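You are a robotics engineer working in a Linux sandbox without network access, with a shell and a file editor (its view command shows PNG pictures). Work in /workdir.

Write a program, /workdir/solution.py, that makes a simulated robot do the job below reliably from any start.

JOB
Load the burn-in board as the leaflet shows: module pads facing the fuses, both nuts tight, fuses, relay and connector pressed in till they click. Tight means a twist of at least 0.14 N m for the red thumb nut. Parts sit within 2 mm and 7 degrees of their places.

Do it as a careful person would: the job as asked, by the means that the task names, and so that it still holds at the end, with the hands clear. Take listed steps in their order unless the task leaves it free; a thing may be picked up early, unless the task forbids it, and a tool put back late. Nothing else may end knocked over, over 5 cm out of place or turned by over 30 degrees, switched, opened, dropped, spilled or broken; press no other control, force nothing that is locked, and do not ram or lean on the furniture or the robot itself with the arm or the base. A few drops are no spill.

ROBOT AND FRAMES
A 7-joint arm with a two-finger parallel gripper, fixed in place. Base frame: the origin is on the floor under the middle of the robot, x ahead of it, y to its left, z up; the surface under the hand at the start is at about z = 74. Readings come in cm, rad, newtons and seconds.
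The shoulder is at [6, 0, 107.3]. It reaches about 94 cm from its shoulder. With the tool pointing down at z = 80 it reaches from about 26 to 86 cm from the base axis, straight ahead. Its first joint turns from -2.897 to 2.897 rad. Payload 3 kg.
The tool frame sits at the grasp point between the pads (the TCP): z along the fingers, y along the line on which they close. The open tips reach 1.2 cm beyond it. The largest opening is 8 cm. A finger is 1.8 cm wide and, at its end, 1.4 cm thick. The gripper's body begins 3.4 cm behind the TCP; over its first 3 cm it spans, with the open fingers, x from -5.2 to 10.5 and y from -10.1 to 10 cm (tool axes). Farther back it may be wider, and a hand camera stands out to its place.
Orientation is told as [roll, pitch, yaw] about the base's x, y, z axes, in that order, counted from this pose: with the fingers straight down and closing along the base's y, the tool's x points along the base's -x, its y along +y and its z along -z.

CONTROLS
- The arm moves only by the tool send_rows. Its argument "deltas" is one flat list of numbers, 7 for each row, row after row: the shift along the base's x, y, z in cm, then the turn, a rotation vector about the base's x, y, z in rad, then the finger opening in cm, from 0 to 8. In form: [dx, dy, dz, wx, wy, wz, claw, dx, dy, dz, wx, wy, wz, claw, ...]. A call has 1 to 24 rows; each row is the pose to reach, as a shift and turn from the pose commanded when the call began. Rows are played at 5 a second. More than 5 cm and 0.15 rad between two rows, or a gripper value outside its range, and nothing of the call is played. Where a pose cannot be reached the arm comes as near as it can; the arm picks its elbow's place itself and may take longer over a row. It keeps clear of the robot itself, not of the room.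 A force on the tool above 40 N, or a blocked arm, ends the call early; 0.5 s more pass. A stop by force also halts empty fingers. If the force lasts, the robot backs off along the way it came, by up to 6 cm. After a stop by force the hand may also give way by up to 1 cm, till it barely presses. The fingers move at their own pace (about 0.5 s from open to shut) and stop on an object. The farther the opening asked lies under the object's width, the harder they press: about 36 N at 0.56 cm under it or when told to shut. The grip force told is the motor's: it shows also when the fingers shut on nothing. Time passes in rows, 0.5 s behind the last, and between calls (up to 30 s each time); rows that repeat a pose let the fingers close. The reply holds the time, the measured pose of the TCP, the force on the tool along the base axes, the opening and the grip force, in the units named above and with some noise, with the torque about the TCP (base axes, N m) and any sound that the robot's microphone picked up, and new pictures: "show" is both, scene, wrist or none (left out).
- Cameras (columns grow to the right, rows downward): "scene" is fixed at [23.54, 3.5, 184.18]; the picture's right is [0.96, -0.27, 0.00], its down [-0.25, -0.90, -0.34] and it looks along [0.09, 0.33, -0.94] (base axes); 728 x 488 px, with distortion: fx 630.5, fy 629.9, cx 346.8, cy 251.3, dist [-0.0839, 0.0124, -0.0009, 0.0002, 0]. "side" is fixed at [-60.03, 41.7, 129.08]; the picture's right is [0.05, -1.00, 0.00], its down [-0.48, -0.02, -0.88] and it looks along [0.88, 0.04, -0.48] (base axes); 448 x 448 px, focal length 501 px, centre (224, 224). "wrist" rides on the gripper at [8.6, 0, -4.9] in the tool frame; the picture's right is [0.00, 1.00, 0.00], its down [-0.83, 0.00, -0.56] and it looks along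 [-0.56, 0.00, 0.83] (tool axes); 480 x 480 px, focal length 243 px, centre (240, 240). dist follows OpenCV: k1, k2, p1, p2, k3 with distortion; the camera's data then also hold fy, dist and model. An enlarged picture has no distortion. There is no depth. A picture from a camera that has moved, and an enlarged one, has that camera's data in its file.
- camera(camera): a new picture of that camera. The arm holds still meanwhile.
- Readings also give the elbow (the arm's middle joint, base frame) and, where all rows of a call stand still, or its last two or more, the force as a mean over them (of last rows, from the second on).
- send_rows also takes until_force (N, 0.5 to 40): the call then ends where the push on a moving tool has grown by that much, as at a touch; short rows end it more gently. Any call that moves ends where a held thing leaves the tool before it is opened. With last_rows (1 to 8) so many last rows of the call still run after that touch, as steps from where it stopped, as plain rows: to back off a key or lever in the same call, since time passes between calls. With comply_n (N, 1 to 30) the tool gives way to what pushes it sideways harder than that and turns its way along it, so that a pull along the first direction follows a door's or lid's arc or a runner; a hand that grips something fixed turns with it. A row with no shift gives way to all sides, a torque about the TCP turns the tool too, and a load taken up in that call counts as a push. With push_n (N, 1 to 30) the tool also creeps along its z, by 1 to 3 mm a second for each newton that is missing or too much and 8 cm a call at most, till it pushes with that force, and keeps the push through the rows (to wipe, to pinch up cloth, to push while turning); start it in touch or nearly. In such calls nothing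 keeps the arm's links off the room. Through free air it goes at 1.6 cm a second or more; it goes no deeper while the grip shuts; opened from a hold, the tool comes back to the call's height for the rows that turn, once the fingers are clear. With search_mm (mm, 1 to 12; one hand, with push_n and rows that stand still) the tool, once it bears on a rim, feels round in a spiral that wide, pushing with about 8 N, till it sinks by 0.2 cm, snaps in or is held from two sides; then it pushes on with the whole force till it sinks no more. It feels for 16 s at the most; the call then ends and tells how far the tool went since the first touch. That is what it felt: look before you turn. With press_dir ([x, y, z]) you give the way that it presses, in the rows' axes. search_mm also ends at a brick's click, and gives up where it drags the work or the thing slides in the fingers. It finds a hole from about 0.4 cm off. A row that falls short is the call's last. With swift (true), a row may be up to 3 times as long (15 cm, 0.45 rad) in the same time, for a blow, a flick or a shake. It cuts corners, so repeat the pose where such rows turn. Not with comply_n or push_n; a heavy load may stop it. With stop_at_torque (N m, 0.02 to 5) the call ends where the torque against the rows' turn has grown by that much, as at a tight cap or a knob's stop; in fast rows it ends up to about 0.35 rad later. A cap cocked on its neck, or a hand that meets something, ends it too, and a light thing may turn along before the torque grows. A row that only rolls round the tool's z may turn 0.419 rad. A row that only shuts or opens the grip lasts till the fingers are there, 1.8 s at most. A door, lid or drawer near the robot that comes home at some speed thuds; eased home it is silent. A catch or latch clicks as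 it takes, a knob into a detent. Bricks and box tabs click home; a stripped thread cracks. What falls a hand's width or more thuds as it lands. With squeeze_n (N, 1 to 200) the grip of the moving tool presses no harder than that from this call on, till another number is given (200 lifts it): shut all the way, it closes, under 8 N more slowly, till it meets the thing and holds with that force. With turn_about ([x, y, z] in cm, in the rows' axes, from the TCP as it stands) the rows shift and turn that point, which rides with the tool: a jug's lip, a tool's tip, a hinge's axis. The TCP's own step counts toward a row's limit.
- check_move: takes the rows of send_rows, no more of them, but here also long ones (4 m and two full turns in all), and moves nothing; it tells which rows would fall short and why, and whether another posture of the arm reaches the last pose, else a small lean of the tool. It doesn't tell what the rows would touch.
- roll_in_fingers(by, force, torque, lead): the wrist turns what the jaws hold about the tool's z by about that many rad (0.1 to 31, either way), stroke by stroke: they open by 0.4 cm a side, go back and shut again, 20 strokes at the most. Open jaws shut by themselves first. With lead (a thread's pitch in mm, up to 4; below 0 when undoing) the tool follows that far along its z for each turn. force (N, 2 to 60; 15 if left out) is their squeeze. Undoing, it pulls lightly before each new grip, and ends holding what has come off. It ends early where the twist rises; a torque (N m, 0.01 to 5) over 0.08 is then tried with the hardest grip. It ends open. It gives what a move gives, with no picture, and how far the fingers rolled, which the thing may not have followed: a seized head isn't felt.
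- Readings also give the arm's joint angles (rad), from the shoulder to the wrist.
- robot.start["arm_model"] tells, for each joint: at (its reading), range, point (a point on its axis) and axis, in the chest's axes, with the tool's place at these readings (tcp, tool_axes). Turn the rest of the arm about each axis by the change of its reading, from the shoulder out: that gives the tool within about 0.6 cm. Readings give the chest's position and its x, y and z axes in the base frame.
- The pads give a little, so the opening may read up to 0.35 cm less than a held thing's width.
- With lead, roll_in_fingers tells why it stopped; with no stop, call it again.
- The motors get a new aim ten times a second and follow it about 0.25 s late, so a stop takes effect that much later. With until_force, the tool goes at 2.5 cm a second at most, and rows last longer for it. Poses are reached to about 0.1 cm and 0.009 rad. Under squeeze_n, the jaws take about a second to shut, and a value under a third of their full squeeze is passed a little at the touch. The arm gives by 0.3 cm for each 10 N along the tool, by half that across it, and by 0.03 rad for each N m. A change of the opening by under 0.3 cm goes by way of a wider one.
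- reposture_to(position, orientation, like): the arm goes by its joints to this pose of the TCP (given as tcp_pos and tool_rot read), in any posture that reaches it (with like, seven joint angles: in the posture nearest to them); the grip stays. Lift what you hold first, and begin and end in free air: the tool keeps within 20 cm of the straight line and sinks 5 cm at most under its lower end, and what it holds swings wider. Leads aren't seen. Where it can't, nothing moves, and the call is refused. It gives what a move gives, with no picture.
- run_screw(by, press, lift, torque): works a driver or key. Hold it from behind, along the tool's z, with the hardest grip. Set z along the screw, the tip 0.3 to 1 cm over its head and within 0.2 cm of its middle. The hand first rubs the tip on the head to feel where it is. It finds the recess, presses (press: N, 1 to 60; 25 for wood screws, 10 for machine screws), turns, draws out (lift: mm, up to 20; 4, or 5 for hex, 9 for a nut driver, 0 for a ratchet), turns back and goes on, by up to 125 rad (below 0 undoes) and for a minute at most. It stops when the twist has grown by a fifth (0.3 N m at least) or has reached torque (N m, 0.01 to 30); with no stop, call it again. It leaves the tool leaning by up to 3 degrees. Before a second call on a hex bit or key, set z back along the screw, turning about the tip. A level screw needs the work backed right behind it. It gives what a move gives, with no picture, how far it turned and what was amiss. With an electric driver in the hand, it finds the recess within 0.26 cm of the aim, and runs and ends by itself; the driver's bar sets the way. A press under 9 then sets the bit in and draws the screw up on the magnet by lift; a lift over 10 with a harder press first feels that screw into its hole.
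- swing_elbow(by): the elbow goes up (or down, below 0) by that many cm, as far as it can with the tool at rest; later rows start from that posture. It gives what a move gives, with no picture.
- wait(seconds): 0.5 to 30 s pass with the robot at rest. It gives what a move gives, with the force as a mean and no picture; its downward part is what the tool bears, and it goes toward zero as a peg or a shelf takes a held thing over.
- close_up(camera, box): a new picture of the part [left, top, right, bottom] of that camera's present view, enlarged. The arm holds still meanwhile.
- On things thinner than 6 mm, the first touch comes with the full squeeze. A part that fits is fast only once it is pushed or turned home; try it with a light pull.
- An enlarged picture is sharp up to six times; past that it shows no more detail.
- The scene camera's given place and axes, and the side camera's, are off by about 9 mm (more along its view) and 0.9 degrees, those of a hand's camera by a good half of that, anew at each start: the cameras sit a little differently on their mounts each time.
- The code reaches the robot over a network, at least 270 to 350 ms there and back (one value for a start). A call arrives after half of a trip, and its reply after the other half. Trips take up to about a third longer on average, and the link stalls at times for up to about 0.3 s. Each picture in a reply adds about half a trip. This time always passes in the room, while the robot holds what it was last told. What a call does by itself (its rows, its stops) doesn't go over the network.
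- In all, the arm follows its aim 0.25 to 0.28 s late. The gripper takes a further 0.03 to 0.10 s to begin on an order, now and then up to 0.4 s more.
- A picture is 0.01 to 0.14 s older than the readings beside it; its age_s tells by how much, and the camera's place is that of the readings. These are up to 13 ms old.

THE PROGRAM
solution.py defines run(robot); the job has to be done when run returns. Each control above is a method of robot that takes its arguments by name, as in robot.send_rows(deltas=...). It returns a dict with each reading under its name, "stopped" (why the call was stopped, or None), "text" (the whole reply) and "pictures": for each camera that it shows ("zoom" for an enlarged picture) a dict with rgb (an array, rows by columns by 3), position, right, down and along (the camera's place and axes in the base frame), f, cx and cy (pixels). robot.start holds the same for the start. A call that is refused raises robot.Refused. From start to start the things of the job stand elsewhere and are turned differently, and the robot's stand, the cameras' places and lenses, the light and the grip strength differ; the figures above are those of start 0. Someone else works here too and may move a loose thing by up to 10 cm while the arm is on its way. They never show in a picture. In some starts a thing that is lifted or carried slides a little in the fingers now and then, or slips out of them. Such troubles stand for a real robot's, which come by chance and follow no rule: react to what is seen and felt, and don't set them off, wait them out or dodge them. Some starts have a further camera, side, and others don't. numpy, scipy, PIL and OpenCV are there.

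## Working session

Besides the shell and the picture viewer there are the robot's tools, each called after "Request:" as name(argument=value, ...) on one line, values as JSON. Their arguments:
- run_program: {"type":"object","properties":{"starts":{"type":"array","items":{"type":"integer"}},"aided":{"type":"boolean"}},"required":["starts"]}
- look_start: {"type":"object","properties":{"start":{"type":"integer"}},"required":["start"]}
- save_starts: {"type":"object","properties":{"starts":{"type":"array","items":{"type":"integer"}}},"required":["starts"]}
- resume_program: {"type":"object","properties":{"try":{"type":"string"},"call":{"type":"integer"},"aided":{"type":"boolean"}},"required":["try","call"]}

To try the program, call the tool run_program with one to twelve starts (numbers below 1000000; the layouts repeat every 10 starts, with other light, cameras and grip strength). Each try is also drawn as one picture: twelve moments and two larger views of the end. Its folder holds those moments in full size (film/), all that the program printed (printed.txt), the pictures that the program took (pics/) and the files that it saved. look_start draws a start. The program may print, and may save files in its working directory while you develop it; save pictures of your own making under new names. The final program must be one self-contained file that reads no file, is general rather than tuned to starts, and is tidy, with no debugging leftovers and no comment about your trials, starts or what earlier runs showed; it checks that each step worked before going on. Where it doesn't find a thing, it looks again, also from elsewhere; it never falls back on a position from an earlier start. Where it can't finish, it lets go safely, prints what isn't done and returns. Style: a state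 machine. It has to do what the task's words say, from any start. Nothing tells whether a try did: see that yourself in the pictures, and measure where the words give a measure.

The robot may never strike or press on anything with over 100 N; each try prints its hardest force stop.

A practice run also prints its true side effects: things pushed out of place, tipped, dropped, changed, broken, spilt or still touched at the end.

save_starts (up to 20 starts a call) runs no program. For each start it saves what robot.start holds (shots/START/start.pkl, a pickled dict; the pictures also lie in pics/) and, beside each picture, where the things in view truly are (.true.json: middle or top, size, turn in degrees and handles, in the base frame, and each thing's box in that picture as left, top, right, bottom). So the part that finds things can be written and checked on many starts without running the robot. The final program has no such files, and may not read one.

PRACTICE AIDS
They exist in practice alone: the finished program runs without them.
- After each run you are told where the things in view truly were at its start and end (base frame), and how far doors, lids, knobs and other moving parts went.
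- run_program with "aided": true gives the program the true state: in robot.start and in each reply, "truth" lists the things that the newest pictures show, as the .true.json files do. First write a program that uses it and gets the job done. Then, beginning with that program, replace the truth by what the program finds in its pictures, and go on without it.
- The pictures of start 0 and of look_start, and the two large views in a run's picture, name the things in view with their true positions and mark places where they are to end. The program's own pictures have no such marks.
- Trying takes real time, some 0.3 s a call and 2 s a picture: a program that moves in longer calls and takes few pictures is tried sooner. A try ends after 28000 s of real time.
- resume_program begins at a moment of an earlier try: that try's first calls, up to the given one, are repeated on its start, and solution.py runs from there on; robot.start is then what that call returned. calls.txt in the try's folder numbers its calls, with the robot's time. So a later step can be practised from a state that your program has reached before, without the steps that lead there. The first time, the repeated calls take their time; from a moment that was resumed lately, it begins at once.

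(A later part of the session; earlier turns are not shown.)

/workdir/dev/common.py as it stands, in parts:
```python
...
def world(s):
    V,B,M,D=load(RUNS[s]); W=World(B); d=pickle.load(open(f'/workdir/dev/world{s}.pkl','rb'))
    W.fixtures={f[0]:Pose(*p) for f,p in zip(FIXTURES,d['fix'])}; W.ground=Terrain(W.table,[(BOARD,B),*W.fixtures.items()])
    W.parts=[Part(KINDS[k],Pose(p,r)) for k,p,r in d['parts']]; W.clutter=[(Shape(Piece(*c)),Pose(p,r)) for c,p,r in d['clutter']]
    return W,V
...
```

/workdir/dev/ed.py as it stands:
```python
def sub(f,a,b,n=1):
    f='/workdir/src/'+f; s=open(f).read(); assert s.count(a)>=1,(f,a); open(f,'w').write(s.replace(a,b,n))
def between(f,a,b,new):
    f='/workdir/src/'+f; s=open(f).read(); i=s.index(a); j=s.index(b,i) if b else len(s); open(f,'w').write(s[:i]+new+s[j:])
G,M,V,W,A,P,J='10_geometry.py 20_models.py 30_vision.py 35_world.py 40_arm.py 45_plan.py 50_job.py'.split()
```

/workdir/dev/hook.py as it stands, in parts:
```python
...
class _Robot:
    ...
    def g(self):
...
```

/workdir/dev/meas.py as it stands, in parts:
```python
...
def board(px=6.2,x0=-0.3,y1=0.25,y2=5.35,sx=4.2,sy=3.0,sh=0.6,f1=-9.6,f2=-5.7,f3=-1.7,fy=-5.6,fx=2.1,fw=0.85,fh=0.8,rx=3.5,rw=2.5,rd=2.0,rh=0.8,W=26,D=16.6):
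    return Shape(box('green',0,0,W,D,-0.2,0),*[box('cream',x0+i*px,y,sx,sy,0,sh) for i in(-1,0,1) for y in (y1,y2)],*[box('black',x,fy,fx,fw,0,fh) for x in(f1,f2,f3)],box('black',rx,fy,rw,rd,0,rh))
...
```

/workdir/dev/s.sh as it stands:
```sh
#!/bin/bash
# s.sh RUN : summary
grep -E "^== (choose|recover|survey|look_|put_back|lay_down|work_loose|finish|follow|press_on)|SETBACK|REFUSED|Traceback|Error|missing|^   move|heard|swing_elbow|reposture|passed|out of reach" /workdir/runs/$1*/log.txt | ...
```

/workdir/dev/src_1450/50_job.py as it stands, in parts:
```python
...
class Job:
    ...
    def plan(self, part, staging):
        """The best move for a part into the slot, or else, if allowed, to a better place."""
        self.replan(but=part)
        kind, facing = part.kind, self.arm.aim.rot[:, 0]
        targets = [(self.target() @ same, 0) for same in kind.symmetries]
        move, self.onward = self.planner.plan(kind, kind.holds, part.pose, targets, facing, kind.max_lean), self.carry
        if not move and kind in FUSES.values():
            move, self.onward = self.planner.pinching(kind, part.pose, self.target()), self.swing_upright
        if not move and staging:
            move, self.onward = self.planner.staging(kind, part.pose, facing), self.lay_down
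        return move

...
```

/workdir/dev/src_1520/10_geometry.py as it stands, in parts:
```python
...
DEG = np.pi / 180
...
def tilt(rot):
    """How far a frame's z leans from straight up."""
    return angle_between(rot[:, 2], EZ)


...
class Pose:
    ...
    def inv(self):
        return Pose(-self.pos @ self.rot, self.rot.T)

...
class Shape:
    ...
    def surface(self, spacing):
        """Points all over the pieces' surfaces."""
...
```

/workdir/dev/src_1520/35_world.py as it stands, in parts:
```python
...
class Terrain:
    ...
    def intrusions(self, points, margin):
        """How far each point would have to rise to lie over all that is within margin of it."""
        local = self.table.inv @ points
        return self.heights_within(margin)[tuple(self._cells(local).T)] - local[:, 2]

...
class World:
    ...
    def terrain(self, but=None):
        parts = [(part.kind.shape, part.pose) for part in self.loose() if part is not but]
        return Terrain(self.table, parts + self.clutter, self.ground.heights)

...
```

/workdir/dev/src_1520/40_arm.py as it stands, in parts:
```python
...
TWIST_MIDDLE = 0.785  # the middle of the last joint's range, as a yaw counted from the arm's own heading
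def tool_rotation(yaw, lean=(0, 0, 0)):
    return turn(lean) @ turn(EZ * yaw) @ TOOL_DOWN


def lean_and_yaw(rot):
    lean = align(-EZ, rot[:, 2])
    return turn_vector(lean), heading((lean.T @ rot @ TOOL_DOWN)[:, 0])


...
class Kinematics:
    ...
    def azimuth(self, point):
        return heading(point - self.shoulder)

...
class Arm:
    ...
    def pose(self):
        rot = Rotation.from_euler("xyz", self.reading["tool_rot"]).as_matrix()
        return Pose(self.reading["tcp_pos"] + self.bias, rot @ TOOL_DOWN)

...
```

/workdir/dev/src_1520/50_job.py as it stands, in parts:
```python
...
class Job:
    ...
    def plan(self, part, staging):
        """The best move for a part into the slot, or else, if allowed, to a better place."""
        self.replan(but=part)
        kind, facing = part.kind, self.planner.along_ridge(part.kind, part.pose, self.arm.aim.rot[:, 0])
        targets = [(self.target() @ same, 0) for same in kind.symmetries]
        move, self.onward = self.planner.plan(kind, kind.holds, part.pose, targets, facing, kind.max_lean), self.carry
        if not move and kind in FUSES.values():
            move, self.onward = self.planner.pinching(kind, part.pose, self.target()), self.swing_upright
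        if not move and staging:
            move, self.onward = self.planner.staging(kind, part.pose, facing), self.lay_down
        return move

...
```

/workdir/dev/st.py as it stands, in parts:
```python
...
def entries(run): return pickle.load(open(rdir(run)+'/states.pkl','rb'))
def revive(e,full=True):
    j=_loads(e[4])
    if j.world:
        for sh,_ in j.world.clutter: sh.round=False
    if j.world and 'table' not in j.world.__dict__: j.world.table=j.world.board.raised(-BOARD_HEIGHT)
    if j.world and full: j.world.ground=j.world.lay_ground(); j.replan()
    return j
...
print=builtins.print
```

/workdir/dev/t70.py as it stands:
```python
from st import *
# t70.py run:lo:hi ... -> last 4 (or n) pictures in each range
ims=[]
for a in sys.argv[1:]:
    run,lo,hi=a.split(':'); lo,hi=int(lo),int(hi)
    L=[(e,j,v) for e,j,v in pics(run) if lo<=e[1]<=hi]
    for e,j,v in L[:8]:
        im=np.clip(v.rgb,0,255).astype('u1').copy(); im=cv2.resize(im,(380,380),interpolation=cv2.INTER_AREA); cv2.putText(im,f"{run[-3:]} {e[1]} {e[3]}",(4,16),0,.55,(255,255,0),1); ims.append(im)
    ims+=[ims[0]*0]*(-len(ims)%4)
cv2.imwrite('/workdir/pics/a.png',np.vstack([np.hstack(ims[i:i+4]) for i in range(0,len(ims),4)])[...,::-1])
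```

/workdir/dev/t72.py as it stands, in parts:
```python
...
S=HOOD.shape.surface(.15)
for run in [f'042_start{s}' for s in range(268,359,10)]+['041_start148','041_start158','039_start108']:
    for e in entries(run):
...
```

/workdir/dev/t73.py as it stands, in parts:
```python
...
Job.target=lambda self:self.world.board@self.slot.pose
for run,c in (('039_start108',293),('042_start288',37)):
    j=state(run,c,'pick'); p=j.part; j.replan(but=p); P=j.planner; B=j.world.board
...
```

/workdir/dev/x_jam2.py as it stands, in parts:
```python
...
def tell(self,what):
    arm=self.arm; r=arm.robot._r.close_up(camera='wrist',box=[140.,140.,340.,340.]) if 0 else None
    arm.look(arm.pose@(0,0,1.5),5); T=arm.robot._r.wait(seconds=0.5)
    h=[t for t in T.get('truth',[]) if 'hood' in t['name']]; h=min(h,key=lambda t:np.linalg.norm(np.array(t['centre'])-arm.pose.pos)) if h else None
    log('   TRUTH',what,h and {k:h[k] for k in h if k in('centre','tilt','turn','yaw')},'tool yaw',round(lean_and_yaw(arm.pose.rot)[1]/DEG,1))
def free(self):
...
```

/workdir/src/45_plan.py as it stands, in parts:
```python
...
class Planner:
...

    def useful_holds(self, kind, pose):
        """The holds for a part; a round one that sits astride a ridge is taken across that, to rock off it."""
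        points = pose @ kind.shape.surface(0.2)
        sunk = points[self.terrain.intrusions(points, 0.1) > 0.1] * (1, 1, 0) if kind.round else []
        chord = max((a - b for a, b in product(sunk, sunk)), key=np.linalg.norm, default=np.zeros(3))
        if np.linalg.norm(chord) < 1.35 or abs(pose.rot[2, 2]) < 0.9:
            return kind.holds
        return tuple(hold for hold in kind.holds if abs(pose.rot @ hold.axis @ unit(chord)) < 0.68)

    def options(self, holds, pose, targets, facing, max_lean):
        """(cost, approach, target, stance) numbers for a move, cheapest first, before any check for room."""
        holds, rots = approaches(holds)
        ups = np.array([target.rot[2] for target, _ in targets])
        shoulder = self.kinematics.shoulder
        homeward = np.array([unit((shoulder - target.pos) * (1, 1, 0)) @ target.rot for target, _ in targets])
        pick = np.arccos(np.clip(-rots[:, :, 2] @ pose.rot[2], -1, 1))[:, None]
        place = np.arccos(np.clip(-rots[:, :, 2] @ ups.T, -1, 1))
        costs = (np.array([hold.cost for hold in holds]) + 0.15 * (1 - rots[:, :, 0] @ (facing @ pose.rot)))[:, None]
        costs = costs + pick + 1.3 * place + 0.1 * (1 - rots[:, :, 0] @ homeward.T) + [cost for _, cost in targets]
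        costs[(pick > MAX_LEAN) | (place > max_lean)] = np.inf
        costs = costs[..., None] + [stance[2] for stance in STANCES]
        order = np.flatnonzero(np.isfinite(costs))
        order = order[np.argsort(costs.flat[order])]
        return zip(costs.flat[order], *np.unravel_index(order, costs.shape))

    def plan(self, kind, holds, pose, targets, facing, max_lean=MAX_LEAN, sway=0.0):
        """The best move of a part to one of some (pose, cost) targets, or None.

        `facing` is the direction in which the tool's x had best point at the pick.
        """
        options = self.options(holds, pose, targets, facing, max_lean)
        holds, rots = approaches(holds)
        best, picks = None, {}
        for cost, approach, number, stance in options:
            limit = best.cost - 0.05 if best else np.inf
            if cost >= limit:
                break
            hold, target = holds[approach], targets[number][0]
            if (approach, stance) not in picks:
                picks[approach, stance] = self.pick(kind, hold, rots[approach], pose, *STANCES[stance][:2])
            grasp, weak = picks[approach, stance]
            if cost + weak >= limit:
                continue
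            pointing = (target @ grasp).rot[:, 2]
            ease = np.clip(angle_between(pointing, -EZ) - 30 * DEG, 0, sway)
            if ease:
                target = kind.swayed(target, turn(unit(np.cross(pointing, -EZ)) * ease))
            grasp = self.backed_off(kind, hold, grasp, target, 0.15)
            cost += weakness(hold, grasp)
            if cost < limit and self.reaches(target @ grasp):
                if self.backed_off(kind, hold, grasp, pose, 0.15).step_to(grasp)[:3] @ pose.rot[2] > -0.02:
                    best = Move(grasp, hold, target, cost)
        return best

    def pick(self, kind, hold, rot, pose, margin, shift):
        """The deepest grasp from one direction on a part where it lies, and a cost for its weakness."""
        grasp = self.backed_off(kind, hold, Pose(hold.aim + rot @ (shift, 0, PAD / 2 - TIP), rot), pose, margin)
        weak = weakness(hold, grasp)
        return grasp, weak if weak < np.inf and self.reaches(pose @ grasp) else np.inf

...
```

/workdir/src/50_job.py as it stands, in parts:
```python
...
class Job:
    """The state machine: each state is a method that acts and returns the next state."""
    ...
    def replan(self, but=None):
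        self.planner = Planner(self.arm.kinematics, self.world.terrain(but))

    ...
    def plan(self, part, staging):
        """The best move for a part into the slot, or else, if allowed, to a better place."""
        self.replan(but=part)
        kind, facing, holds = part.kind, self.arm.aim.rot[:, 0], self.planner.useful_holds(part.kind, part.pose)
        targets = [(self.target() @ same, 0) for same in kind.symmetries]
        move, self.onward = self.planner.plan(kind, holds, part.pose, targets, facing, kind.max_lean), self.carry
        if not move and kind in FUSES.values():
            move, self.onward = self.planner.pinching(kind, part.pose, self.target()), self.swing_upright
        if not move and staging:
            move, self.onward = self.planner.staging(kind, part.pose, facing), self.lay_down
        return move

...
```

Request:
run_program(starts=[488,498,508,518,528,538,548,558,568,578,588,598])

```text
start 488: the program ran to its end; ended at 81 s after 52 calls; force stops 0; side effects: none; picture: runs/044_start488/film.png
truly, at the start (base frame, cm): camera module middle [30.8, 72.3, 75.3], turned -130.0 degrees; lens hood middle [26.5, 61.2, 75.5], turned -153.0 degrees; camera module middle [13.8, 44.6, 75.8], turned -177.0 degrees; lens hood middle [30.1, 21.2, 74.9], turned -5.0 degrees; camera module middle [54.1, 38.1, 75.3], turned -46.0 degrees; lens hood middle [14.0, 33.2, 74.9], turned 34.0 degrees; camera module middle [8.2, 64.4, 75.3], turned 50.0 degrees; lens hood middle [14.9, 37.7, 74.9], turned 149.0 degrees; camera module middle [20.3, 71.1, 75.3], turned 28.0 degrees; lens hood middle [17.8, 35.9, 74.9], turned 65.0 degrees; camera module middle [21.7, 30.1, 75.3], turned -109.0 degrees; lens hood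 middle [7.2, 43.7, 74.9], turned -38.0 degrees; hold-down plate middle [71.5, 21.5, 76.0], turned 56.0 degrees; red thumb nut middle [54.4, 19.8, 75.2], turned -13.0 degrees; red thumb nut middle [43.5, 6.5, 74.7], turned -33.0 degrees; purple blade fuse middle [33.6, 17.2, 74.3], turned 73.0 degrees
truly, at the end (base frame, cm): camera module middle [30.8, 72.3, 75.3], turned -130.0 degrees; lens hood middle [24.9, 61.8, 75.4], turned -149.0 degrees; camera module middle [13.9, 45.5, 75.8], turned -171.0 degrees; lens hood middle [30.1, 21.2, 74.9], turned -5.0 degrees; camera module middle [54.1, 38.1, 75.3], turned -46.0 degrees; lens hood middle [14.0, 33.2, 74.9], turned 34.0 degrees; camera module middle [8.2, 64.4, 75.3], turned 50.0 degrees; lens hood middle [14.9, 37.7, 74.9], turned 149.0 degrees; camera module middle [20.3, 71.1, 75.3], turned 28.0 degrees; lens hood middle [17.8, 35.9, 74.9], turned 65.0 degrees; camera module middle [21.7, 30.1, 75.3], turned -109.0 degrees; lens hood middle [7.2, 43.7, 74.9], turned -38.0 degrees; hold-down plate middle [71.5, 21.5, 76.0], turned 56.0 degrees; red thumb nut middle [54.4, 19.8, 75.2], turned -13.0 degrees; red thumb nut middle [43.5, 6.5, 74.7], turned -33.0 degrees; purple blade fuse middle [33.6, 17.2, 74.3], turned 73.0 degrees
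variant 0
RESULT stuck 165
hood 1: the part has slipped out of the fingers
real 111 sim 80.5 calls 52 pics 24 done 0

start 498: the program ran to its end; ended at 122 s after 75 calls; force stops 0; side effects: none; picture: runs/044_start498/film.png
truly, at the start (base frame, cm): camera module middle [30.8, 72.3, 75.3], turned -130.0 degrees; lens hood middle [26.5, 61.2, 75.5], turned -153.0 degrees; camera module middle [13.8, 44.6, 75.8], turned -177.0 degrees; lens hood middle [30.1, 21.2, 74.9], turned -5.0 degrees; camera module middle [54.1, 38.1, 75.3], turned -46.0 degrees; lens hood middle [14.0, 33.2, 74.9], turned 34.0 degrees; camera module middle [8.2, 64.4, 75.3], turned 50.0 degrees; lens hood middle [14.9, 37.7, 74.9], turned 149.0 degrees; camera module middle [20.3, 71.1, 75.3], turned 28.0 degrees; lens hood middle [17.8, 35.9, 74.9], turned 65.0 degrees; camera module middle [21.7, 30.1, 75.3], turned -109.0 degrees; lens hood middle [7.2, 43.7, 74.9], turned -38.0 degrees; hold-down plate middle [71.5, 21.5, 76.0], turned 56.0 degrees; red thumb nut middle [54.4, 19.8, 75.2], turned -13.0 degrees; red thumb nut middle [43.5, 6.5, 74.7], turned -33.0 degrees; purple blade fuse middle [33.6, 17.2, 74.3], turned 73.0 degrees
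truly, at the end (base frame, cm): camera module middle [30.8, 72.3, 75.3], turned -130.0 degrees; lens hood middle [28.1, 60.6, 75.4], turned -159.0 degrees; camera module middle [14.3, 45.7, 75.8], turned 180.0 degrees; lens hood middle [30.1, 21.2, 74.9], turned -5.0 degrees; camera module middle [54.1, 38.1, 75.3], turned -46.0 degrees; lens hood middle [14.0, 33.2, 74.9], turned 34.0 degrees; camera module middle [8.2, 64.4, 75.3], turned 50.0 degrees; lens hood middle [14.9, 37.7, 74.9], turned 149.0 degrees; camera module middle [20.3, 71.1, 75.3], turned 28.0 degrees; lens hood middle [17.8, 35.9, 74.9], turned 65.0 degrees; camera module middle [21.7, 30.1, 75.3], turned -109.0 degrees; lens hood middle [7.2, 43.7, 74.9], turned -38.0 degrees; hold-down plate middle [71.5, 21.5, 76.0], turned 56.0 degrees; red thumb nut middle [54.4, 19.8, 75.2], turned -13.0 degrees; red thumb nut middle [43.5, 6.5, 74.7], turned -33.0 degrees; purple blade fuse middle [33.6, 17.2, 74.3], turned 73.0 degrees
variant 0
RESULT stuck -15
hood 1: the part has slipped out of the fingers
real 160 sim 122.2 calls 75 pics 26 done 0

start 508: the program ran to its end; ended at 139 s after 85 calls; force stops 0; side effects: bi hood0 is still touched; picture: runs/044_start508/film.png
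truly, at the start (base frame, cm): camera module middle [30.8, 72.3, 75.3], turned -130.0 degrees; lens hood middle [26.5, 61.2, 75.5], turned -153.0 degrees; camera module middle [13.8, 44.6, 75.8], turned -177.0 degrees; lens hood middle [30.1, 21.2, 74.9], turned -5.0 degrees; camera module middle [54.1, 38.1, 75.3], turned -46.0 degrees; lens hood middle [14.0, 33.2, 74.9], turned 34.0 degrees; camera module middle [8.2, 64.4, 75.3], turned 50.0 degrees; lens hood middle [14.9, 37.7, 74.9], turned 149.0 degrees; camera module middle [20.3, 71.1, 75.3], turned 28.0 degrees; lens hood middle [17.8, 35.9, 74.9], turned 65.0 degrees; camera module middle [21.7, 30.1, 75.3], turned -109.0 degrees; lens hood middle [7.2, 43.7, 74.9], turned -38.0 degrees; hold-down plate middle [71.5, 21.5, 76.0], turned 56.0 degrees; red thumb nut middle [54.4, 19.8, 75.2], turned -13.0 degrees; red thumb nut middle [43.5, 6.5, 74.7], turned -33.0 degrees; purple blade fuse middle [33.6, 17.2, 74.3], turned 73.0 degrees
truly, at the end (base frame, cm): camera module middle [30.8, 72.3, 75.3], turned -130.0 degrees; lens hood middle [26.2, 61.4, 78.5], turned -160.0 degrees; camera module middle [13.2, 45.7, 75.8], turned -178.0 degrees; lens hood middle [30.1, 21.2, 74.9], turned -5.0 degrees; camera module middle [54.1, 38.1, 75.3], turned -46.0 degrees; lens hood middle [14.0, 33.2, 74.9], turned 34.0 degrees; camera module middle [8.2, 64.4, 75.3], turned 50.0 degrees; lens hood middle [14.4, 37.4, 74.9], turned 150.0 degrees; camera module middle [20.3, 71.1, 75.3], turned 28.0 degrees; lens hood middle [17.8, 35.9, 74.9], turned 65.0 degrees; camera module middle [21.7, 30.1, 75.3], turned -109.0 degrees; lens hood middle [7.2, 43.7, 74.9], turned -38.0 degrees; hold-down plate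 middle [71.5, 21.5, 76.0], turned 56.0 degrees; red thumb nut middle [54.4, 19.8, 75.2], turned -13.0 degrees; red thumb nut middle [43.5, 6.5, 74.7], turned -33.0 degrees; purple blade fuse middle [33.6, 17.2, 74.3], turned 73.0 degrees
variant 1
round 4 1.38
RESULT free 165 40
real 187 sim 138.3 calls 85 pics 28 done 0

start 518: the program ran to its end; ended at 118 s after 72 calls; force stops 0; side effects: none; picture: runs/044_start518/film.png
truly, at the start (base frame, cm): camera module middle [30.8, 72.3, 75.3], turned -130.0 degrees; lens hood middle [26.5, 61.2, 75.5], turned -153.0 degrees; camera module middle [13.8, 44.6, 75.8], turned -177.0 degrees; lens hood middle [30.1, 21.2, 74.9], turned -5.0 degrees; camera module middle [54.1, 38.1, 75.3], turned -46.0 degrees; lens hood middle [14.0, 33.2, 74.9], turned 34.0 degrees; camera module middle [8.2, 64.4, 75.3], turned 50.0 degrees; lens hood middle [14.9, 37.7, 74.9], turned 149.0 degrees; camera module middle [20.3, 71.1, 75.3], turned 28.0 degrees; lens hood middle [17.8, 35.9, 74.9], turned 65.0 degrees; camera module middle [21.7, 30.1, 75.3], turned -109.0 degrees; lens hood middle [7.2, 43.7, 74.9], turned -38.0 degrees; hold-down plate middle [71.5, 21.5, 76.0], turned 56.0 degrees; red thumb nut middle [54.4, 19.8, 75.2], turned -13.0 degrees; red thumb nut middle [43.5, 6.5, 74.7], turned -33.0 degrees; purple blade fuse middle [33.6, 17.2, 74.3], turned 73.0 degrees
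truly, at the end (base frame, cm): camera module middle [30.8, 72.3, 75.3], turned -130.0 degrees; lens hood middle [29.2, 61.8, 75.5], turned 145.0 degrees; camera module middle [14.9, 45.3, 75.8], turned -178.0 degrees; lens hood middle [30.1, 21.2, 74.9], turned -5.0 degrees; camera module middle [54.1, 38.1, 75.3], turned -46.0 degrees; lens hood middle [14.0, 33.2, 74.9], turned 34.0 degrees; camera module middle [8.2, 64.4, 75.3], turned 50.0 degrees; lens hood middle [14.9, 37.7, 74.9], turned 149.0 degrees; camera module middle [20.3, 71.1, 75.3], turned 28.0 degrees; lens hood middle [17.8, 35.9, 74.9], turned 65.0 degrees; camera module middle [21.7, 30.1, 75.3], turned -109.0 degrees; lens hood middle [7.2, 43.7, 74.9], turned -38.0 degrees; hold-down plate middle [71.5, 21.5, 76.0], turned 56.0 degrees; red thumb nut middle [54.4, 19.8, 75.2], turned -13.0 degrees; red thumb nut middle [43.5, 6.5, 74.7], turned -33.0 degrees; purple blade fuse middle [33.6, 17.2, 74.3], turned 73.0 degrees
variant 1
RESULT stuck -15
hood 1: the part has slipped out of the fingers
real 158 sim 118.0 calls 72 pics 26 done 0

start 528: the program ran to its end; ended at 85 s after 55 calls; force stops 0; side effects: none; picture: runs/044_start528/film.png
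truly, at the start (base frame, cm): camera module middle [30.8, 72.3, 75.3], turned -130.0 degrees; lens hood middle [26.5, 61.2, 75.5], turned -153.0 degrees; camera module middle [13.8, 44.6, 75.8], turned -177.0 degrees; lens hood middle [30.1, 21.2, 74.9], turned -5.0 degrees; camera module middle [54.1, 38.1, 75.3], turned -46.0 degrees; lens hood middle [14.0, 33.2, 74.9], turned 34.0 degrees; camera module middle [8.2, 64.4, 75.3], turned 50.0 degrees; lens hood middle [14.9, 37.7, 74.9], turned 149.0 degrees; camera module middle [20.3, 71.1, 75.3], turned 28.0 degrees; lens hood middle [17.8, 35.9, 74.9], turned 65.0 degrees; camera module middle [21.7, 30.1, 75.3], turned -109.0 degrees; lens hood middle [7.2, 43.7, 74.9], turned -38.0 degrees; hold-down plate middle [71.5, 21.5, 76.0], turned 56.0 degrees; red thumb nut middle [54.4, 19.8, 75.2], turned -13.0 degrees; red thumb nut middle [43.5, 6.5, 74.7], turned -33.0 degrees; purple blade fuse middle [33.6, 17.2, 74.3], turned 73.0 degrees
truly, at the end (base frame, cm): camera module middle [30.8, 72.3, 75.3], turned -130.0 degrees; lens hood middle [28.1, 61.1, 75.4], turned -155.0 degrees; camera module middle [14.7, 45.2, 75.8], turned -177.0 degrees; lens hood middle [30.1, 21.2, 74.9], turned -5.0 degrees; camera module middle [54.1, 38.1, 75.3], turned -46.0 degrees; lens hood middle [14.0, 33.2, 74.9], turned 34.0 degrees; camera module middle [8.2, 64.4, 75.3], turned 50.0 degrees; lens hood middle [14.9, 37.7, 74.9], turned 149.0 degrees; camera module middle [20.3, 71.1, 75.3], turned 28.0 degrees; lens hood middle [17.8, 35.9, 74.9], turned 65.0 degrees; camera module middle [21.7, 30.1, 75.3], turned -109.0 degrees; lens hood middle [7.2, 43.7, 74.9], turned -38.0 degrees; hold-down plate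 middle [71.5, 21.5, 76.0], turned 56.0 degrees; red thumb nut middle [54.4, 19.8, 75.2], turned -13.0 degrees; red thumb nut middle [43.5, 6.5, 74.7], turned -33.0 degrees; purple blade fuse middle [33.6, 17.2, 74.3], turned 73.0 degrees
variant 2
RESULT stuck -165
hood 1: the part has slipped out of the fingers
real 113 sim 85.2 calls 55 pics 24 done 0

start 538: the program ran to its end; ended at 107 s after 68 calls; force stops 0; side effects: none; picture: runs/044_start538/film.png
truly, at the start (base frame, cm): camera module middle [30.8, 72.3, 75.3], turned -130.0 degrees; lens hood middle [26.5, 61.2, 75.5], turned -153.0 degrees; camera module middle [13.8, 44.6, 75.8], turned -177.0 degrees; lens hood middle [30.1, 21.2, 74.9], turned -5.0 degrees; camera module middle [54.1, 38.1, 75.3], turned -46.0 degrees; lens hood middle [14.0, 33.2, 74.9], turned 34.0 degrees; camera module middle [8.2, 64.4, 75.3], turned 50.0 degrees; lens hood middle [14.9, 37.7, 74.9], turned 149.0 degrees; camera module middle [20.3, 71.1, 75.3], turned 28.0 degrees; lens hood middle [17.8, 35.9, 74.9], turned 65.0 degrees; camera module middle [21.7, 30.1, 75.3], turned -109.0 degrees; lens hood middle [7.2, 43.7, 74.9], turned -38.0 degrees; hold-down plate middle [71.5, 21.6, 76.0], turned 56.0 degrees; red thumb nut middle [54.4, 19.8, 75.2], turned -13.0 degrees; red thumb nut middle [43.5, 6.5, 74.7], turned -33.0 degrees; purple blade fuse middle [33.6, 17.2, 74.3], turned 73.0 degrees
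truly, at the end (base frame, cm): camera module middle [30.8, 72.3, 75.3], turned -130.0 degrees; lens hood middle [26.5, 61.2, 75.5], turned -154.0 degrees; camera module middle [15.0, 45.5, 75.8], turned 173.0 degrees; lens hood middle [30.1, 21.2, 74.9], turned -5.0 degrees; camera module middle [54.1, 38.1, 75.3], turned -46.0 degrees; lens hood middle [14.0, 33.2, 74.9], turned 34.0 degrees; camera module middle [8.2, 64.4, 75.3], turned 50.0 degrees; lens hood middle [14.9, 37.7, 74.9], turned 149.0 degrees; camera module middle [20.3, 71.1, 75.3], turned 28.0 degrees; lens hood middle [17.8, 35.9, 74.9], turned 65.0 degrees; camera module middle [21.7, 30.1, 75.3], turned -109.0 degrees; lens hood middle [7.2, 43.7, 74.9], turned -38.0 degrees; hold-down plate middle [71.5, 21.6, 76.0], turned 56.0 degrees; red thumb nut middle [54.4, 19.8, 75.2], turned -13.0 degrees; red thumb nut middle [43.5, 6.5, 74.7], turned -33.0 degrees; purple blade fuse middle [33.6, 17.2, 74.3], turned 73.0 degrees
variant 2
RESULT stuck -15
hood 1: the part has slipped out of the fingers
real 138 sim 106.4 calls 68 pics 26 done 0

start 548: the program ran to its end; ended at 93 s after 57 calls; force stops 0; side effects: none; picture: runs/044_start548/film.png
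truly, at the start (base frame, cm): camera module middle [30.8, 72.3, 75.3], turned -130.0 degrees; lens hood middle [26.5, 61.2, 75.5], turned -153.0 degrees; camera module middle [13.8, 44.6, 75.8], turned -177.0 degrees; lens hood middle [30.1, 21.2, 74.9], turned -5.0 degrees; camera module middle [54.1, 38.1, 75.3], turned -46.0 degrees; lens hood middle [14.0, 33.2, 74.9], turned 34.0 degrees; camera module middle [8.2, 64.4, 75.3], turned 50.0 degrees; lens hood middle [14.9, 37.7, 74.9], turned 149.0 degrees; camera module middle [20.3, 71.1, 75.3], turned 28.0 degrees; lens hood middle [17.8, 35.9, 74.9], turned 65.0 degrees; camera module middle [21.7, 30.1, 75.3], turned -109.0 degrees; lens hood middle [7.2, 43.7, 74.9], turned -38.0 degrees; hold-down plate middle [71.5, 21.5, 76.0], turned 56.0 degrees; red thumb nut middle [54.4, 19.8, 75.2], turned -13.0 degrees; red thumb nut middle [43.5, 6.5, 74.7], turned -33.0 degrees; purple blade fuse middle [33.6, 17.2, 74.3], turned 73.0 degrees
truly, at the end (base frame, cm): camera module middle [30.8, 72.3, 75.3], turned -130.0 degrees; lens hood middle [26.5, 61.1, 75.4], turned -155.0 degrees; camera module middle [13.0, 44.8, 75.8], turned -175.0 degrees; lens hood middle [30.1, 21.2, 74.9], turned -5.0 degrees; camera module middle [54.1, 38.1, 75.3], turned -46.0 degrees; lens hood middle [14.0, 33.2, 74.9], turned 34.0 degrees; camera module middle [8.2, 64.4, 75.3], turned 50.0 degrees; lens hood middle [14.9, 37.7, 74.9], turned 149.0 degrees; camera module middle [20.3, 71.1, 75.3], turned 28.0 degrees; lens hood middle [17.8, 35.9, 74.9], turned 65.0 degrees; camera module middle [21.7, 30.1, 75.3], turned -109.0 degrees; lens hood middle [7.2, 43.7, 74.9], turned -38.0 degrees; hold-down plate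 middle [71.5, 21.5, 76.0], turned 56.0 degrees; red thumb nut middle [54.4, 19.8, 75.2], turned -13.0 degrees; red thumb nut middle [43.5, 6.5, 74.7], turned -33.0 degrees; purple blade fuse middle [33.6, 17.2, 74.3], turned 73.0 degrees
variant 0
RESULT stuck 165
hood 1: the part has slipped out of the fingers
real 125 sim 92.5 calls 57 pics 25 done 0

start 558: the program ran to its end; ended at 88 s after 57 calls; force stops 0; side effects: none; picture: runs/044_start558/film.png
truly, at the start (base frame, cm): camera module middle [30.8, 72.3, 75.3], turned -130.0 degrees; lens hood middle [26.5, 61.2, 75.5], turned -153.0 degrees; camera module middle [13.8, 44.6, 75.8], turned -177.0 degrees; lens hood middle [30.1, 21.2, 74.9], turned -5.0 degrees; camera module middle [54.1, 38.1, 75.3], turned -46.0 degrees; lens hood middle [14.0, 33.2, 74.9], turned 34.0 degrees; camera module middle [8.2, 64.4, 75.3], turned 50.0 degrees; lens hood middle [14.9, 37.7, 74.9], turned 149.0 degrees; camera module middle [20.3, 71.1, 75.3], turned 28.0 degrees; lens hood middle [17.8, 35.9, 74.9], turned 65.0 degrees; camera module middle [21.7, 30.1, 75.3], turned -109.0 degrees; lens hood middle [7.2, 43.7, 74.9], turned -38.0 degrees; hold-down plate middle [71.5, 21.6, 76.0], turned 56.0 degrees; red thumb nut middle [54.4, 19.8, 75.2], turned -13.0 degrees; red thumb nut middle [43.5, 6.5, 74.7], turned -33.0 degrees; purple blade fuse middle [33.6, 17.2, 74.3], turned 73.0 degrees
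truly, at the end (base frame, cm): camera module middle [30.8, 72.3, 75.3], turned -130.0 degrees; lens hood middle [26.5, 61.2, 75.4], turned -155.0 degrees; camera module middle [13.5, 45.6, 75.8], turned -175.0 degrees; lens hood middle [30.1, 21.2, 74.9], turned -5.0 degrees; camera module middle [54.1, 38.1, 75.3], turned -46.0 degrees; lens hood middle [14.0, 33.2, 74.9], turned 34.0 degrees; camera module middle [8.2, 64.4, 75.3], turned 50.0 degrees; lens hood middle [14.9, 37.7, 74.9], turned 149.0 degrees; camera module middle [20.3, 71.1, 75.3], turned 28.0 degrees; lens hood middle [17.8, 35.9, 74.9], turned 65.0 degrees; camera module middle [21.7, 30.1, 75.3], turned -109.0 degrees; lens hood middle [7.2, 43.7, 74.9], turned -38.0 degrees; hold-down plate middle [71.5, 21.6, 76.0], turned 56.0 degrees; red thumb nut middle [54.4, 19.8, 75.2], turned -13.0 degrees; red thumb nut middle [43.5, 6.5, 74.7], turned -33.0 degrees; purple blade fuse middle [33.6, 17.2, 74.3], turned 73.0 degrees
variant 0
RESULT stuck -15
hood 1: the part has slipped out of the fingers
real 120 sim 87.4 calls 57 pics 25 done 0

start 568: the program ran to its end; ended at 89 s after 58 calls; force stops 0; side effects: none; picture: runs/044_start568/film.png
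truly, at the start (base frame, cm): camera module middle [30.8, 72.3, 75.3], turned -130.0 degrees; lens hood middle [26.5, 61.2, 75.5], turned -153.0 degrees; camera module middle [13.8, 44.6, 75.8], turned -177.0 degrees; lens hood middle [30.1, 21.2, 74.9], turned -5.0 degrees; camera module middle [54.1, 38.1, 75.3], turned -46.0 degrees; lens hood middle [14.0, 33.2, 74.9], turned 34.0 degrees; camera module middle [8.2, 64.4, 75.3], turned 50.0 degrees; lens hood middle [14.9, 37.7, 74.9], turned 149.0 degrees; camera module middle [20.3, 71.1, 75.3], turned 28.0 degrees; lens hood middle [17.8, 35.9, 74.9], turned 65.0 degrees; camera module middle [21.7, 30.1, 75.3], turned -109.0 degrees; lens hood middle [7.2, 43.7, 74.9], turned -38.0 degrees; hold-down plate middle [71.5, 21.6, 76.0], turned 56.0 degrees; red thumb nut middle [54.4, 19.8, 75.2], turned -13.0 degrees; red thumb nut middle [43.5, 6.5, 74.7], turned -33.0 degrees; purple blade fuse middle [33.6, 17.2, 74.3], turned 73.0 degrees
truly, at the end (base frame, cm): camera module middle [30.8, 72.3, 75.3], turned -130.0 degrees; lens hood middle [27.2, 60.9, 75.4], turned -158.0 degrees; camera module middle [12.9, 45.3, 75.8], turned 179.0 degrees; lens hood middle [30.1, 21.2, 74.9], turned -5.0 degrees; camera module middle [54.1, 38.1, 75.3], turned -46.0 degrees; lens hood middle [14.0, 33.2, 74.9], turned 34.0 degrees; camera module middle [8.2, 64.4, 75.3], turned 50.0 degrees; lens hood middle [14.8, 37.7, 74.9], turned 149.0 degrees; camera module middle [20.3, 71.1, 75.3], turned 28.0 degrees; lens hood middle [17.8, 35.9, 74.9], turned 65.0 degrees; camera module middle [21.7, 30.1, 75.3], turned -109.0 degrees; lens hood middle [7.2, 43.7, 74.9], turned -38.0 degrees; hold-down plate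 middle [71.5, 21.6, 76.0], turned 56.0 degrees; red thumb nut middle [54.4, 19.8, 75.2], turned -13.0 degrees; red thumb nut middle [43.5, 6.5, 74.7], turned -33.0 degrees; purple blade fuse middle [33.6, 17.2, 74.3], turned 73.0 degrees
variant 1
RESULT stuck 165
hood 1: the part has slipped out of the fingers
real 115 sim 88.6 calls 58 pics 25 done 0

start 578: the program ran to its end; ended at 86 s after 57 calls; force stops 0; side effects: none; picture: runs/044_start578/film.png
truly, at the start (base frame, cm): camera module middle [30.8, 72.3, 75.3], turned -130.0 degrees; lens hood middle [26.5, 61.2, 75.5], turned -153.0 degrees; camera module middle [13.8, 44.6, 75.8], turned -177.0 degrees; lens hood middle [30.1, 21.2, 74.9], turned -5.0 degrees; camera module middle [54.1, 38.1, 75.3], turned -46.0 degrees; lens hood middle [14.0, 33.2, 74.9], turned 34.0 degrees; camera module middle [8.2, 64.4, 75.3], turned 50.0 degrees; lens hood middle [14.9, 37.7, 74.9], turned 149.0 degrees; camera module middle [20.3, 71.1, 75.3], turned 28.0 degrees; lens hood middle [17.8, 35.9, 74.9], turned 65.0 degrees; camera module middle [21.7, 30.1, 75.3], turned -109.0 degrees; lens hood middle [7.2, 43.7, 74.9], turned -38.0 degrees; hold-down plate middle [71.5, 21.5, 76.0], turned 56.0 degrees; red thumb nut middle [54.4, 19.8, 75.2], turned -13.0 degrees; red thumb nut middle [43.5, 6.5, 74.7], turned -33.0 degrees; purple blade fuse middle [33.6, 17.2, 74.3], turned 73.0 degrees
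truly, at the end (base frame, cm): camera module middle [30.8, 72.3, 75.3], turned -130.0 degrees; lens hood middle [26.9, 61.2, 75.4], turned -158.0 degrees; camera module middle [12.9, 45.5, 75.8], turned -177.0 degrees; lens hood middle [30.1, 21.2, 74.9], turned -5.0 degrees; camera module middle [54.1, 38.1, 75.3], turned -46.0 degrees; lens hood middle [14.0, 33.2, 74.9], turned 34.0 degrees; camera module middle [8.2, 64.4, 75.3], turned 50.0 degrees; lens hood middle [14.8, 37.7, 74.9], turned 149.0 degrees; camera module middle [20.3, 71.1, 75.3], turned 28.0 degrees; lens hood middle [17.8, 35.9, 74.9], turned 65.0 degrees; camera module middle [21.7, 30.1, 75.3], turned -109.0 degrees; lens hood middle [7.2, 43.7, 74.9], turned -38.0 degrees; hold-down plate middle [71.5, 21.5, 76.0], turned 56.0 degrees; red thumb nut middle [54.4, 19.8, 75.2], turned -13.0 degrees; red thumb nut middle [43.5, 6.5, 74.7], turned -33.0 degrees; purple blade fuse middle [33.6, 17.2, 74.3], turned 73.0 degrees
variant 1
RESULT stuck -15
hood 1: the part has slipped out of the fingers
real 113 sim 85.9 calls 57 pics 25 done 0

start 588: the program ran to its end; ended at 102 s after 65 calls; force stops 0; side effects: none; picture: runs/044_start588/film.png
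truly, at the start (base frame, cm): camera module middle [30.8, 72.3, 75.3], turned -130.0 degrees; lens hood middle [26.5, 61.2, 75.5], turned -153.0 degrees; camera module middle [13.8, 44.6, 75.8], turned -177.0 degrees; lens hood middle [30.1, 21.2, 74.9], turned -5.0 degrees; camera module middle [54.1, 38.1, 75.3], turned -46.0 degrees; lens hood middle [14.0, 33.2, 74.9], turned 34.0 degrees; camera module middle [8.2, 64.4, 75.3], turned 50.0 degrees; lens hood middle [14.9, 37.7, 74.9], turned 149.0 degrees; camera module middle [20.3, 71.1, 75.3], turned 28.0 degrees; lens hood middle [17.8, 35.9, 74.9], turned 65.0 degrees; camera module middle [21.7, 30.1, 75.3], turned -109.0 degrees; lens hood middle [7.2, 43.7, 74.9], turned -38.0 degrees; hold-down plate middle [71.5, 21.5, 76.0], turned 56.0 degrees; red thumb nut middle [54.4, 19.8, 75.2], turned -13.0 degrees; red thumb nut middle [43.5, 6.5, 74.7], turned -33.0 degrees; purple blade fuse middle [33.6, 17.2, 74.3], turned 73.0 degrees
truly, at the end (base frame, cm): camera module middle [30.8, 72.3, 75.3], turned -130.0 degrees; lens hood middle [26.1, 61.2, 75.5], turned -152.0 degrees; camera module middle [14.6, 45.3, 75.8], turned -176.0 degrees; lens hood middle [30.1, 21.2, 74.9], turned -5.0 degrees; camera module middle [54.1, 38.1, 75.3], turned -46.0 degrees; lens hood middle [14.0, 33.2, 74.9], turned 34.0 degrees; camera module middle [8.2, 64.4, 75.3], turned 50.0 degrees; lens hood middle [14.9, 37.7, 74.9], turned 149.0 degrees; camera module middle [20.3, 71.1, 75.3], turned 28.0 degrees; lens hood middle [17.8, 35.9, 74.9], turned 65.0 degrees; camera module middle [21.7, 30.1, 75.3], turned -109.0 degrees; lens hood middle [7.2, 43.7, 74.9], turned -38.0 degrees; hold-down plate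 middle [71.5, 21.5, 76.0], turned 56.0 degrees; red thumb nut middle [54.4, 19.8, 75.2], turned -13.0 degrees; red thumb nut middle [43.5, 6.5, 74.7], turned -33.0 degrees; purple blade fuse middle [33.6, 17.2, 74.3], turned 73.0 degrees
variant 2
RESULT stuck 165
hood 1: the part has slipped out of the fingers
real 135 sim 101.4 calls 65 pics 26 done 0

start 598: the program ran to its end; ended at 121 s after 78 calls; force stops 0; side effects: none; picture: runs/044_start598/film.png
truly, at the start (base frame, cm): camera module middle [30.8, 72.3, 75.3], turned -130.0 degrees; lens hood middle [26.5, 61.2, 75.5], turned -153.0 degrees; camera module middle [13.8, 44.6, 75.8], turned -177.0 degrees; lens hood middle [30.1, 21.2, 74.9], turned -5.0 degrees; camera module middle [54.1, 38.1, 75.3], turned -46.0 degrees; lens hood middle [14.0, 33.2, 74.9], turned 34.0 degrees; camera module middle [8.2, 64.4, 75.3], turned 50.0 degrees; lens hood middle [14.9, 37.7, 74.9], turned 149.0 degrees; camera module middle [20.3, 71.1, 75.3], turned 28.0 degrees; lens hood middle [17.8, 35.9, 74.9], turned 65.0 degrees; camera module middle [21.7, 30.1, 75.3], turned -109.0 degrees; lens hood middle [7.2, 43.7, 74.9], turned -38.0 degrees; hold-down plate middle [71.5, 21.5, 76.0], turned 56.0 degrees; red thumb nut middle [54.4, 19.8, 75.2], turned -13.0 degrees; red thumb nut middle [43.5, 6.5, 74.7], turned -33.0 degrees; purple blade fuse middle [33.6, 17.2, 74.3], turned 73.0 degrees
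truly, at the end (base frame, cm): camera module middle [30.8, 72.3, 75.3], turned -130.0 degrees; lens hood middle [27.1, 61.1, 75.5], turned -156.0 degrees; camera module middle [14.7, 45.8, 75.8], turned -179.0 degrees; lens hood middle [30.1, 21.2, 74.9], turned -5.0 degrees; camera module middle [54.1, 38.1, 75.3], turned -46.0 degrees; lens hood middle [14.0, 33.2, 74.9], turned 34.0 degrees; camera module middle [8.2, 64.4, 75.3], turned 50.0 degrees; lens hood middle [14.9, 37.7, 74.9], turned 149.0 degrees; camera module middle [20.3, 71.1, 75.3], turned 28.0 degrees; lens hood middle [17.8, 35.9, 74.9], turned 65.0 degrees; camera module middle [21.7, 30.1, 75.3], turned -109.0 degrees; lens hood middle [7.2, 43.7, 74.9], turned -38.0 degrees; hold-down plate middle [71.5, 21.5, 76.0], turned 56.0 degrees; red thumb nut middle [54.4, 19.8, 75.2], turned -13.0 degrees; red thumb nut middle [43.5, 6.5, 74.7], turned -33.0 degrees; purple blade fuse middle [33.6, 17.2, 74.3], turned 73.0 degrees
variant 2
RESULT stuck -15
hood 1: the part has slipped out of the fingers
real 156 sim 121.1 calls 78 pics 27 done 0
```

```bash
cd /workdir/dev; cat > e1.py <<'E'
from ed import *
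between(P,'    def useful_holds(','    def options(','''    def astride(self, kind, pose):
        """Whether a hollow round part stands astride a ridge, where it may be caught."""
        points = pose @ kind.shape.surface(0.2)
        sunk = points[self.terrain.intrusions(points, 0.1) > 0.1, :2] if kind.round and tilt(pose.rot) < 0.4 else []
        return any(np.linalg.norm(a - b) > 1.35 for a, b in product(sunk, sunk))

''')
sub(J,"""        kind, facing, holds = part.kind, self.arm.aim.rot[:, 0], self.planner.useful_holds(part.kind, part.pose)
""","""        kind, facing = part.kind, self.arm.aim.rot[:, 0]
        if self.planner.astride(kind, part.pose):
            # It may have to be twisted loose, so the wrist is to be in the middle of its range.
            facing = 8 * tool_rotation(self.arm.kinematics.azimuth(part.middle) + TWIST_MIDDLE)[:, 0]
""")
sub(J,"self.planner.plan(kind, holds, part.pose,","self.planner.plan(kind, kind.holds, part.pose,")
sub(P,"0.15 * (1 - rots[:, :, 0] @ (facing @ pose.rot)))[:, None]","0.15 * (1 - rots[:, :, 0] @ (facing @ pose.rot)))[:, None]")
E
PYTHONPATH=. python3 e1.py; cat > t71.py <<'E'
from st import *
import time
Job.target=lambda self:self.world.board@self.slot.pose
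for run in [f'043_start{s}' for s in range(368,449,10)]+['041_start148','039_start108','039_start104','039_start103','039_start106']:
    for e in entries(run):
        if e[0]=='state' and e[3]=='pick':
            j=revive(e); p=j.part
            if not p.kind.round: continue
            j.replan(but=p)
            if j.planner.astride(p.kind,p.pose):
                m=j.plan(p,True); g=p.pose@m.grasp
                print(run,e[1],p.kind.name,(j.world.board.inv@p.middle).round(1),j.onward.__name__,round(m.cost,2),'tool yaw',round(lean_and_yaw(g.rot)[1]/DEG),'z',(j.world.board.inv@g.pos).round(2))
E
python3 t71.py
```

```text
043_start368 37 hood [-26.5   9.    0.1] carry -0.9 tool yaw 105 z [-26.47   8.96   1.04]
043_start378 39 hood [-26.5   9.   -0. ] carry -1.03 tool yaw 105 z [-26.46   9.01   0.98]
043_start388 37 hood [-26.5   9.   -0. ] carry -1.02 tool yaw 105 z [-26.52   8.97   0.98]
043_start398 37 hood [-26.5   9.   -0. ] carry -1.03 tool yaw 105 z [-26.5    9.03   1.02]
043_start408 41 hood [-26.5   9.1  -0. ] carry -1.03 tool yaw 105 z [-26.52   9.05   0.98]
043_start418 37 hood [-26.5   8.9  -0. ] carry -1.03 tool yaw 105 z [-26.48   8.9    0.98]
043_start428 37 hood [-26.5   9.   -0. ] carry -1.03 tool yaw 105 z [-26.47   9.02   0.98]
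043_start438 37 hood [-26.5   8.9  -0. ] carry -1.02 tool yaw 105 z [-26.52   8.9    0.98]
043_start448 37 hood [-26.5   9.   -0.2] carry -0.5 tool yaw 75 z [-26.3    8.77   0.91]
041_start148 39 hood [-26.5   9.   -0. ] carry -1.03 tool yaw 105 z [-26.5    8.99   0.99]
039_start108 293 hood [-26.5   9.   -0. ] carry -1.03 tool yaw 105 z [-26.5    9.03   0.98]
039_start108 416 hood [-26.9   9.1  -0. ] carry -1.02 tool yaw 105 z [-26.85   9.13   1.06]
```

```bash
cd /workdir/dev && cat > e1.py <<'E'
from ed import *
sub(P,"""        costs = (np.array([hold.cost for hold in holds]) + 0.15 * (1 - rots[:, :, 0] @ (facing @ pose.rot)))[:, None]
""","""        averted = np.linalg.norm(facing) - rots[:, :, 0] @ (facing @ pose.rot)
        costs = (np.array([hold.cost for hold in holds]) + 0.15 * averted)[:, None]
""")
sub(P,"the tool's x had best point at the pick.","the tool's x had best point at the pick; the longer, the more that counts.")
E
PYTHONPATH=. python3 e1.py; ./s.sh 039_start101 | sed -n '/connector/,$p' | head -40; python3 t70.py 039_start101:749:764
```

```text
== recover @708 connector w1344
== look_nearby @710 connector w1346
== choose @713 connector w1349
 SETBACK the part is not where it was seen
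== recover @717 connector w1354
== look_nearby @719 connector w1356
== choose @722 connector w1359
 SETBACK the part is not where it was seen
== recover @726 connector w1365
== look_nearby @728 connector w1367
== choose @731 connector w1370
 SETBACK the part is not where it was seen
== recover @735 connector w1375
== look_nearby @737 connector w1378
== choose @740 connector w1380
 SETBACK the part is not where it was seen
== recover @744 connector w1386
== look_nearby @746 connector w1389
== survey @749 connector w1391
 missing ['connector']
== choose @764 connector w1409
== survey @764 connector w1409
 missing ['connector']
== choose @779 connector w1430
== survey @779 connector w1430
 missing ['connector']
== choose @794 connector w1449
== survey @794 connector w1449
 missing ['connector']
== choose @809 connector w1468
== survey @809 connector w1468
 missing []
== choose @824 connector w1488
 SETBACK the part is not where it was seen
== recover @828 connector w1496
== look_nearby @830 connector w1499
== survey @833 connector w1502
 missing ['connector']
== choose @848 connector w1521
== finish @848 connector w1521
```

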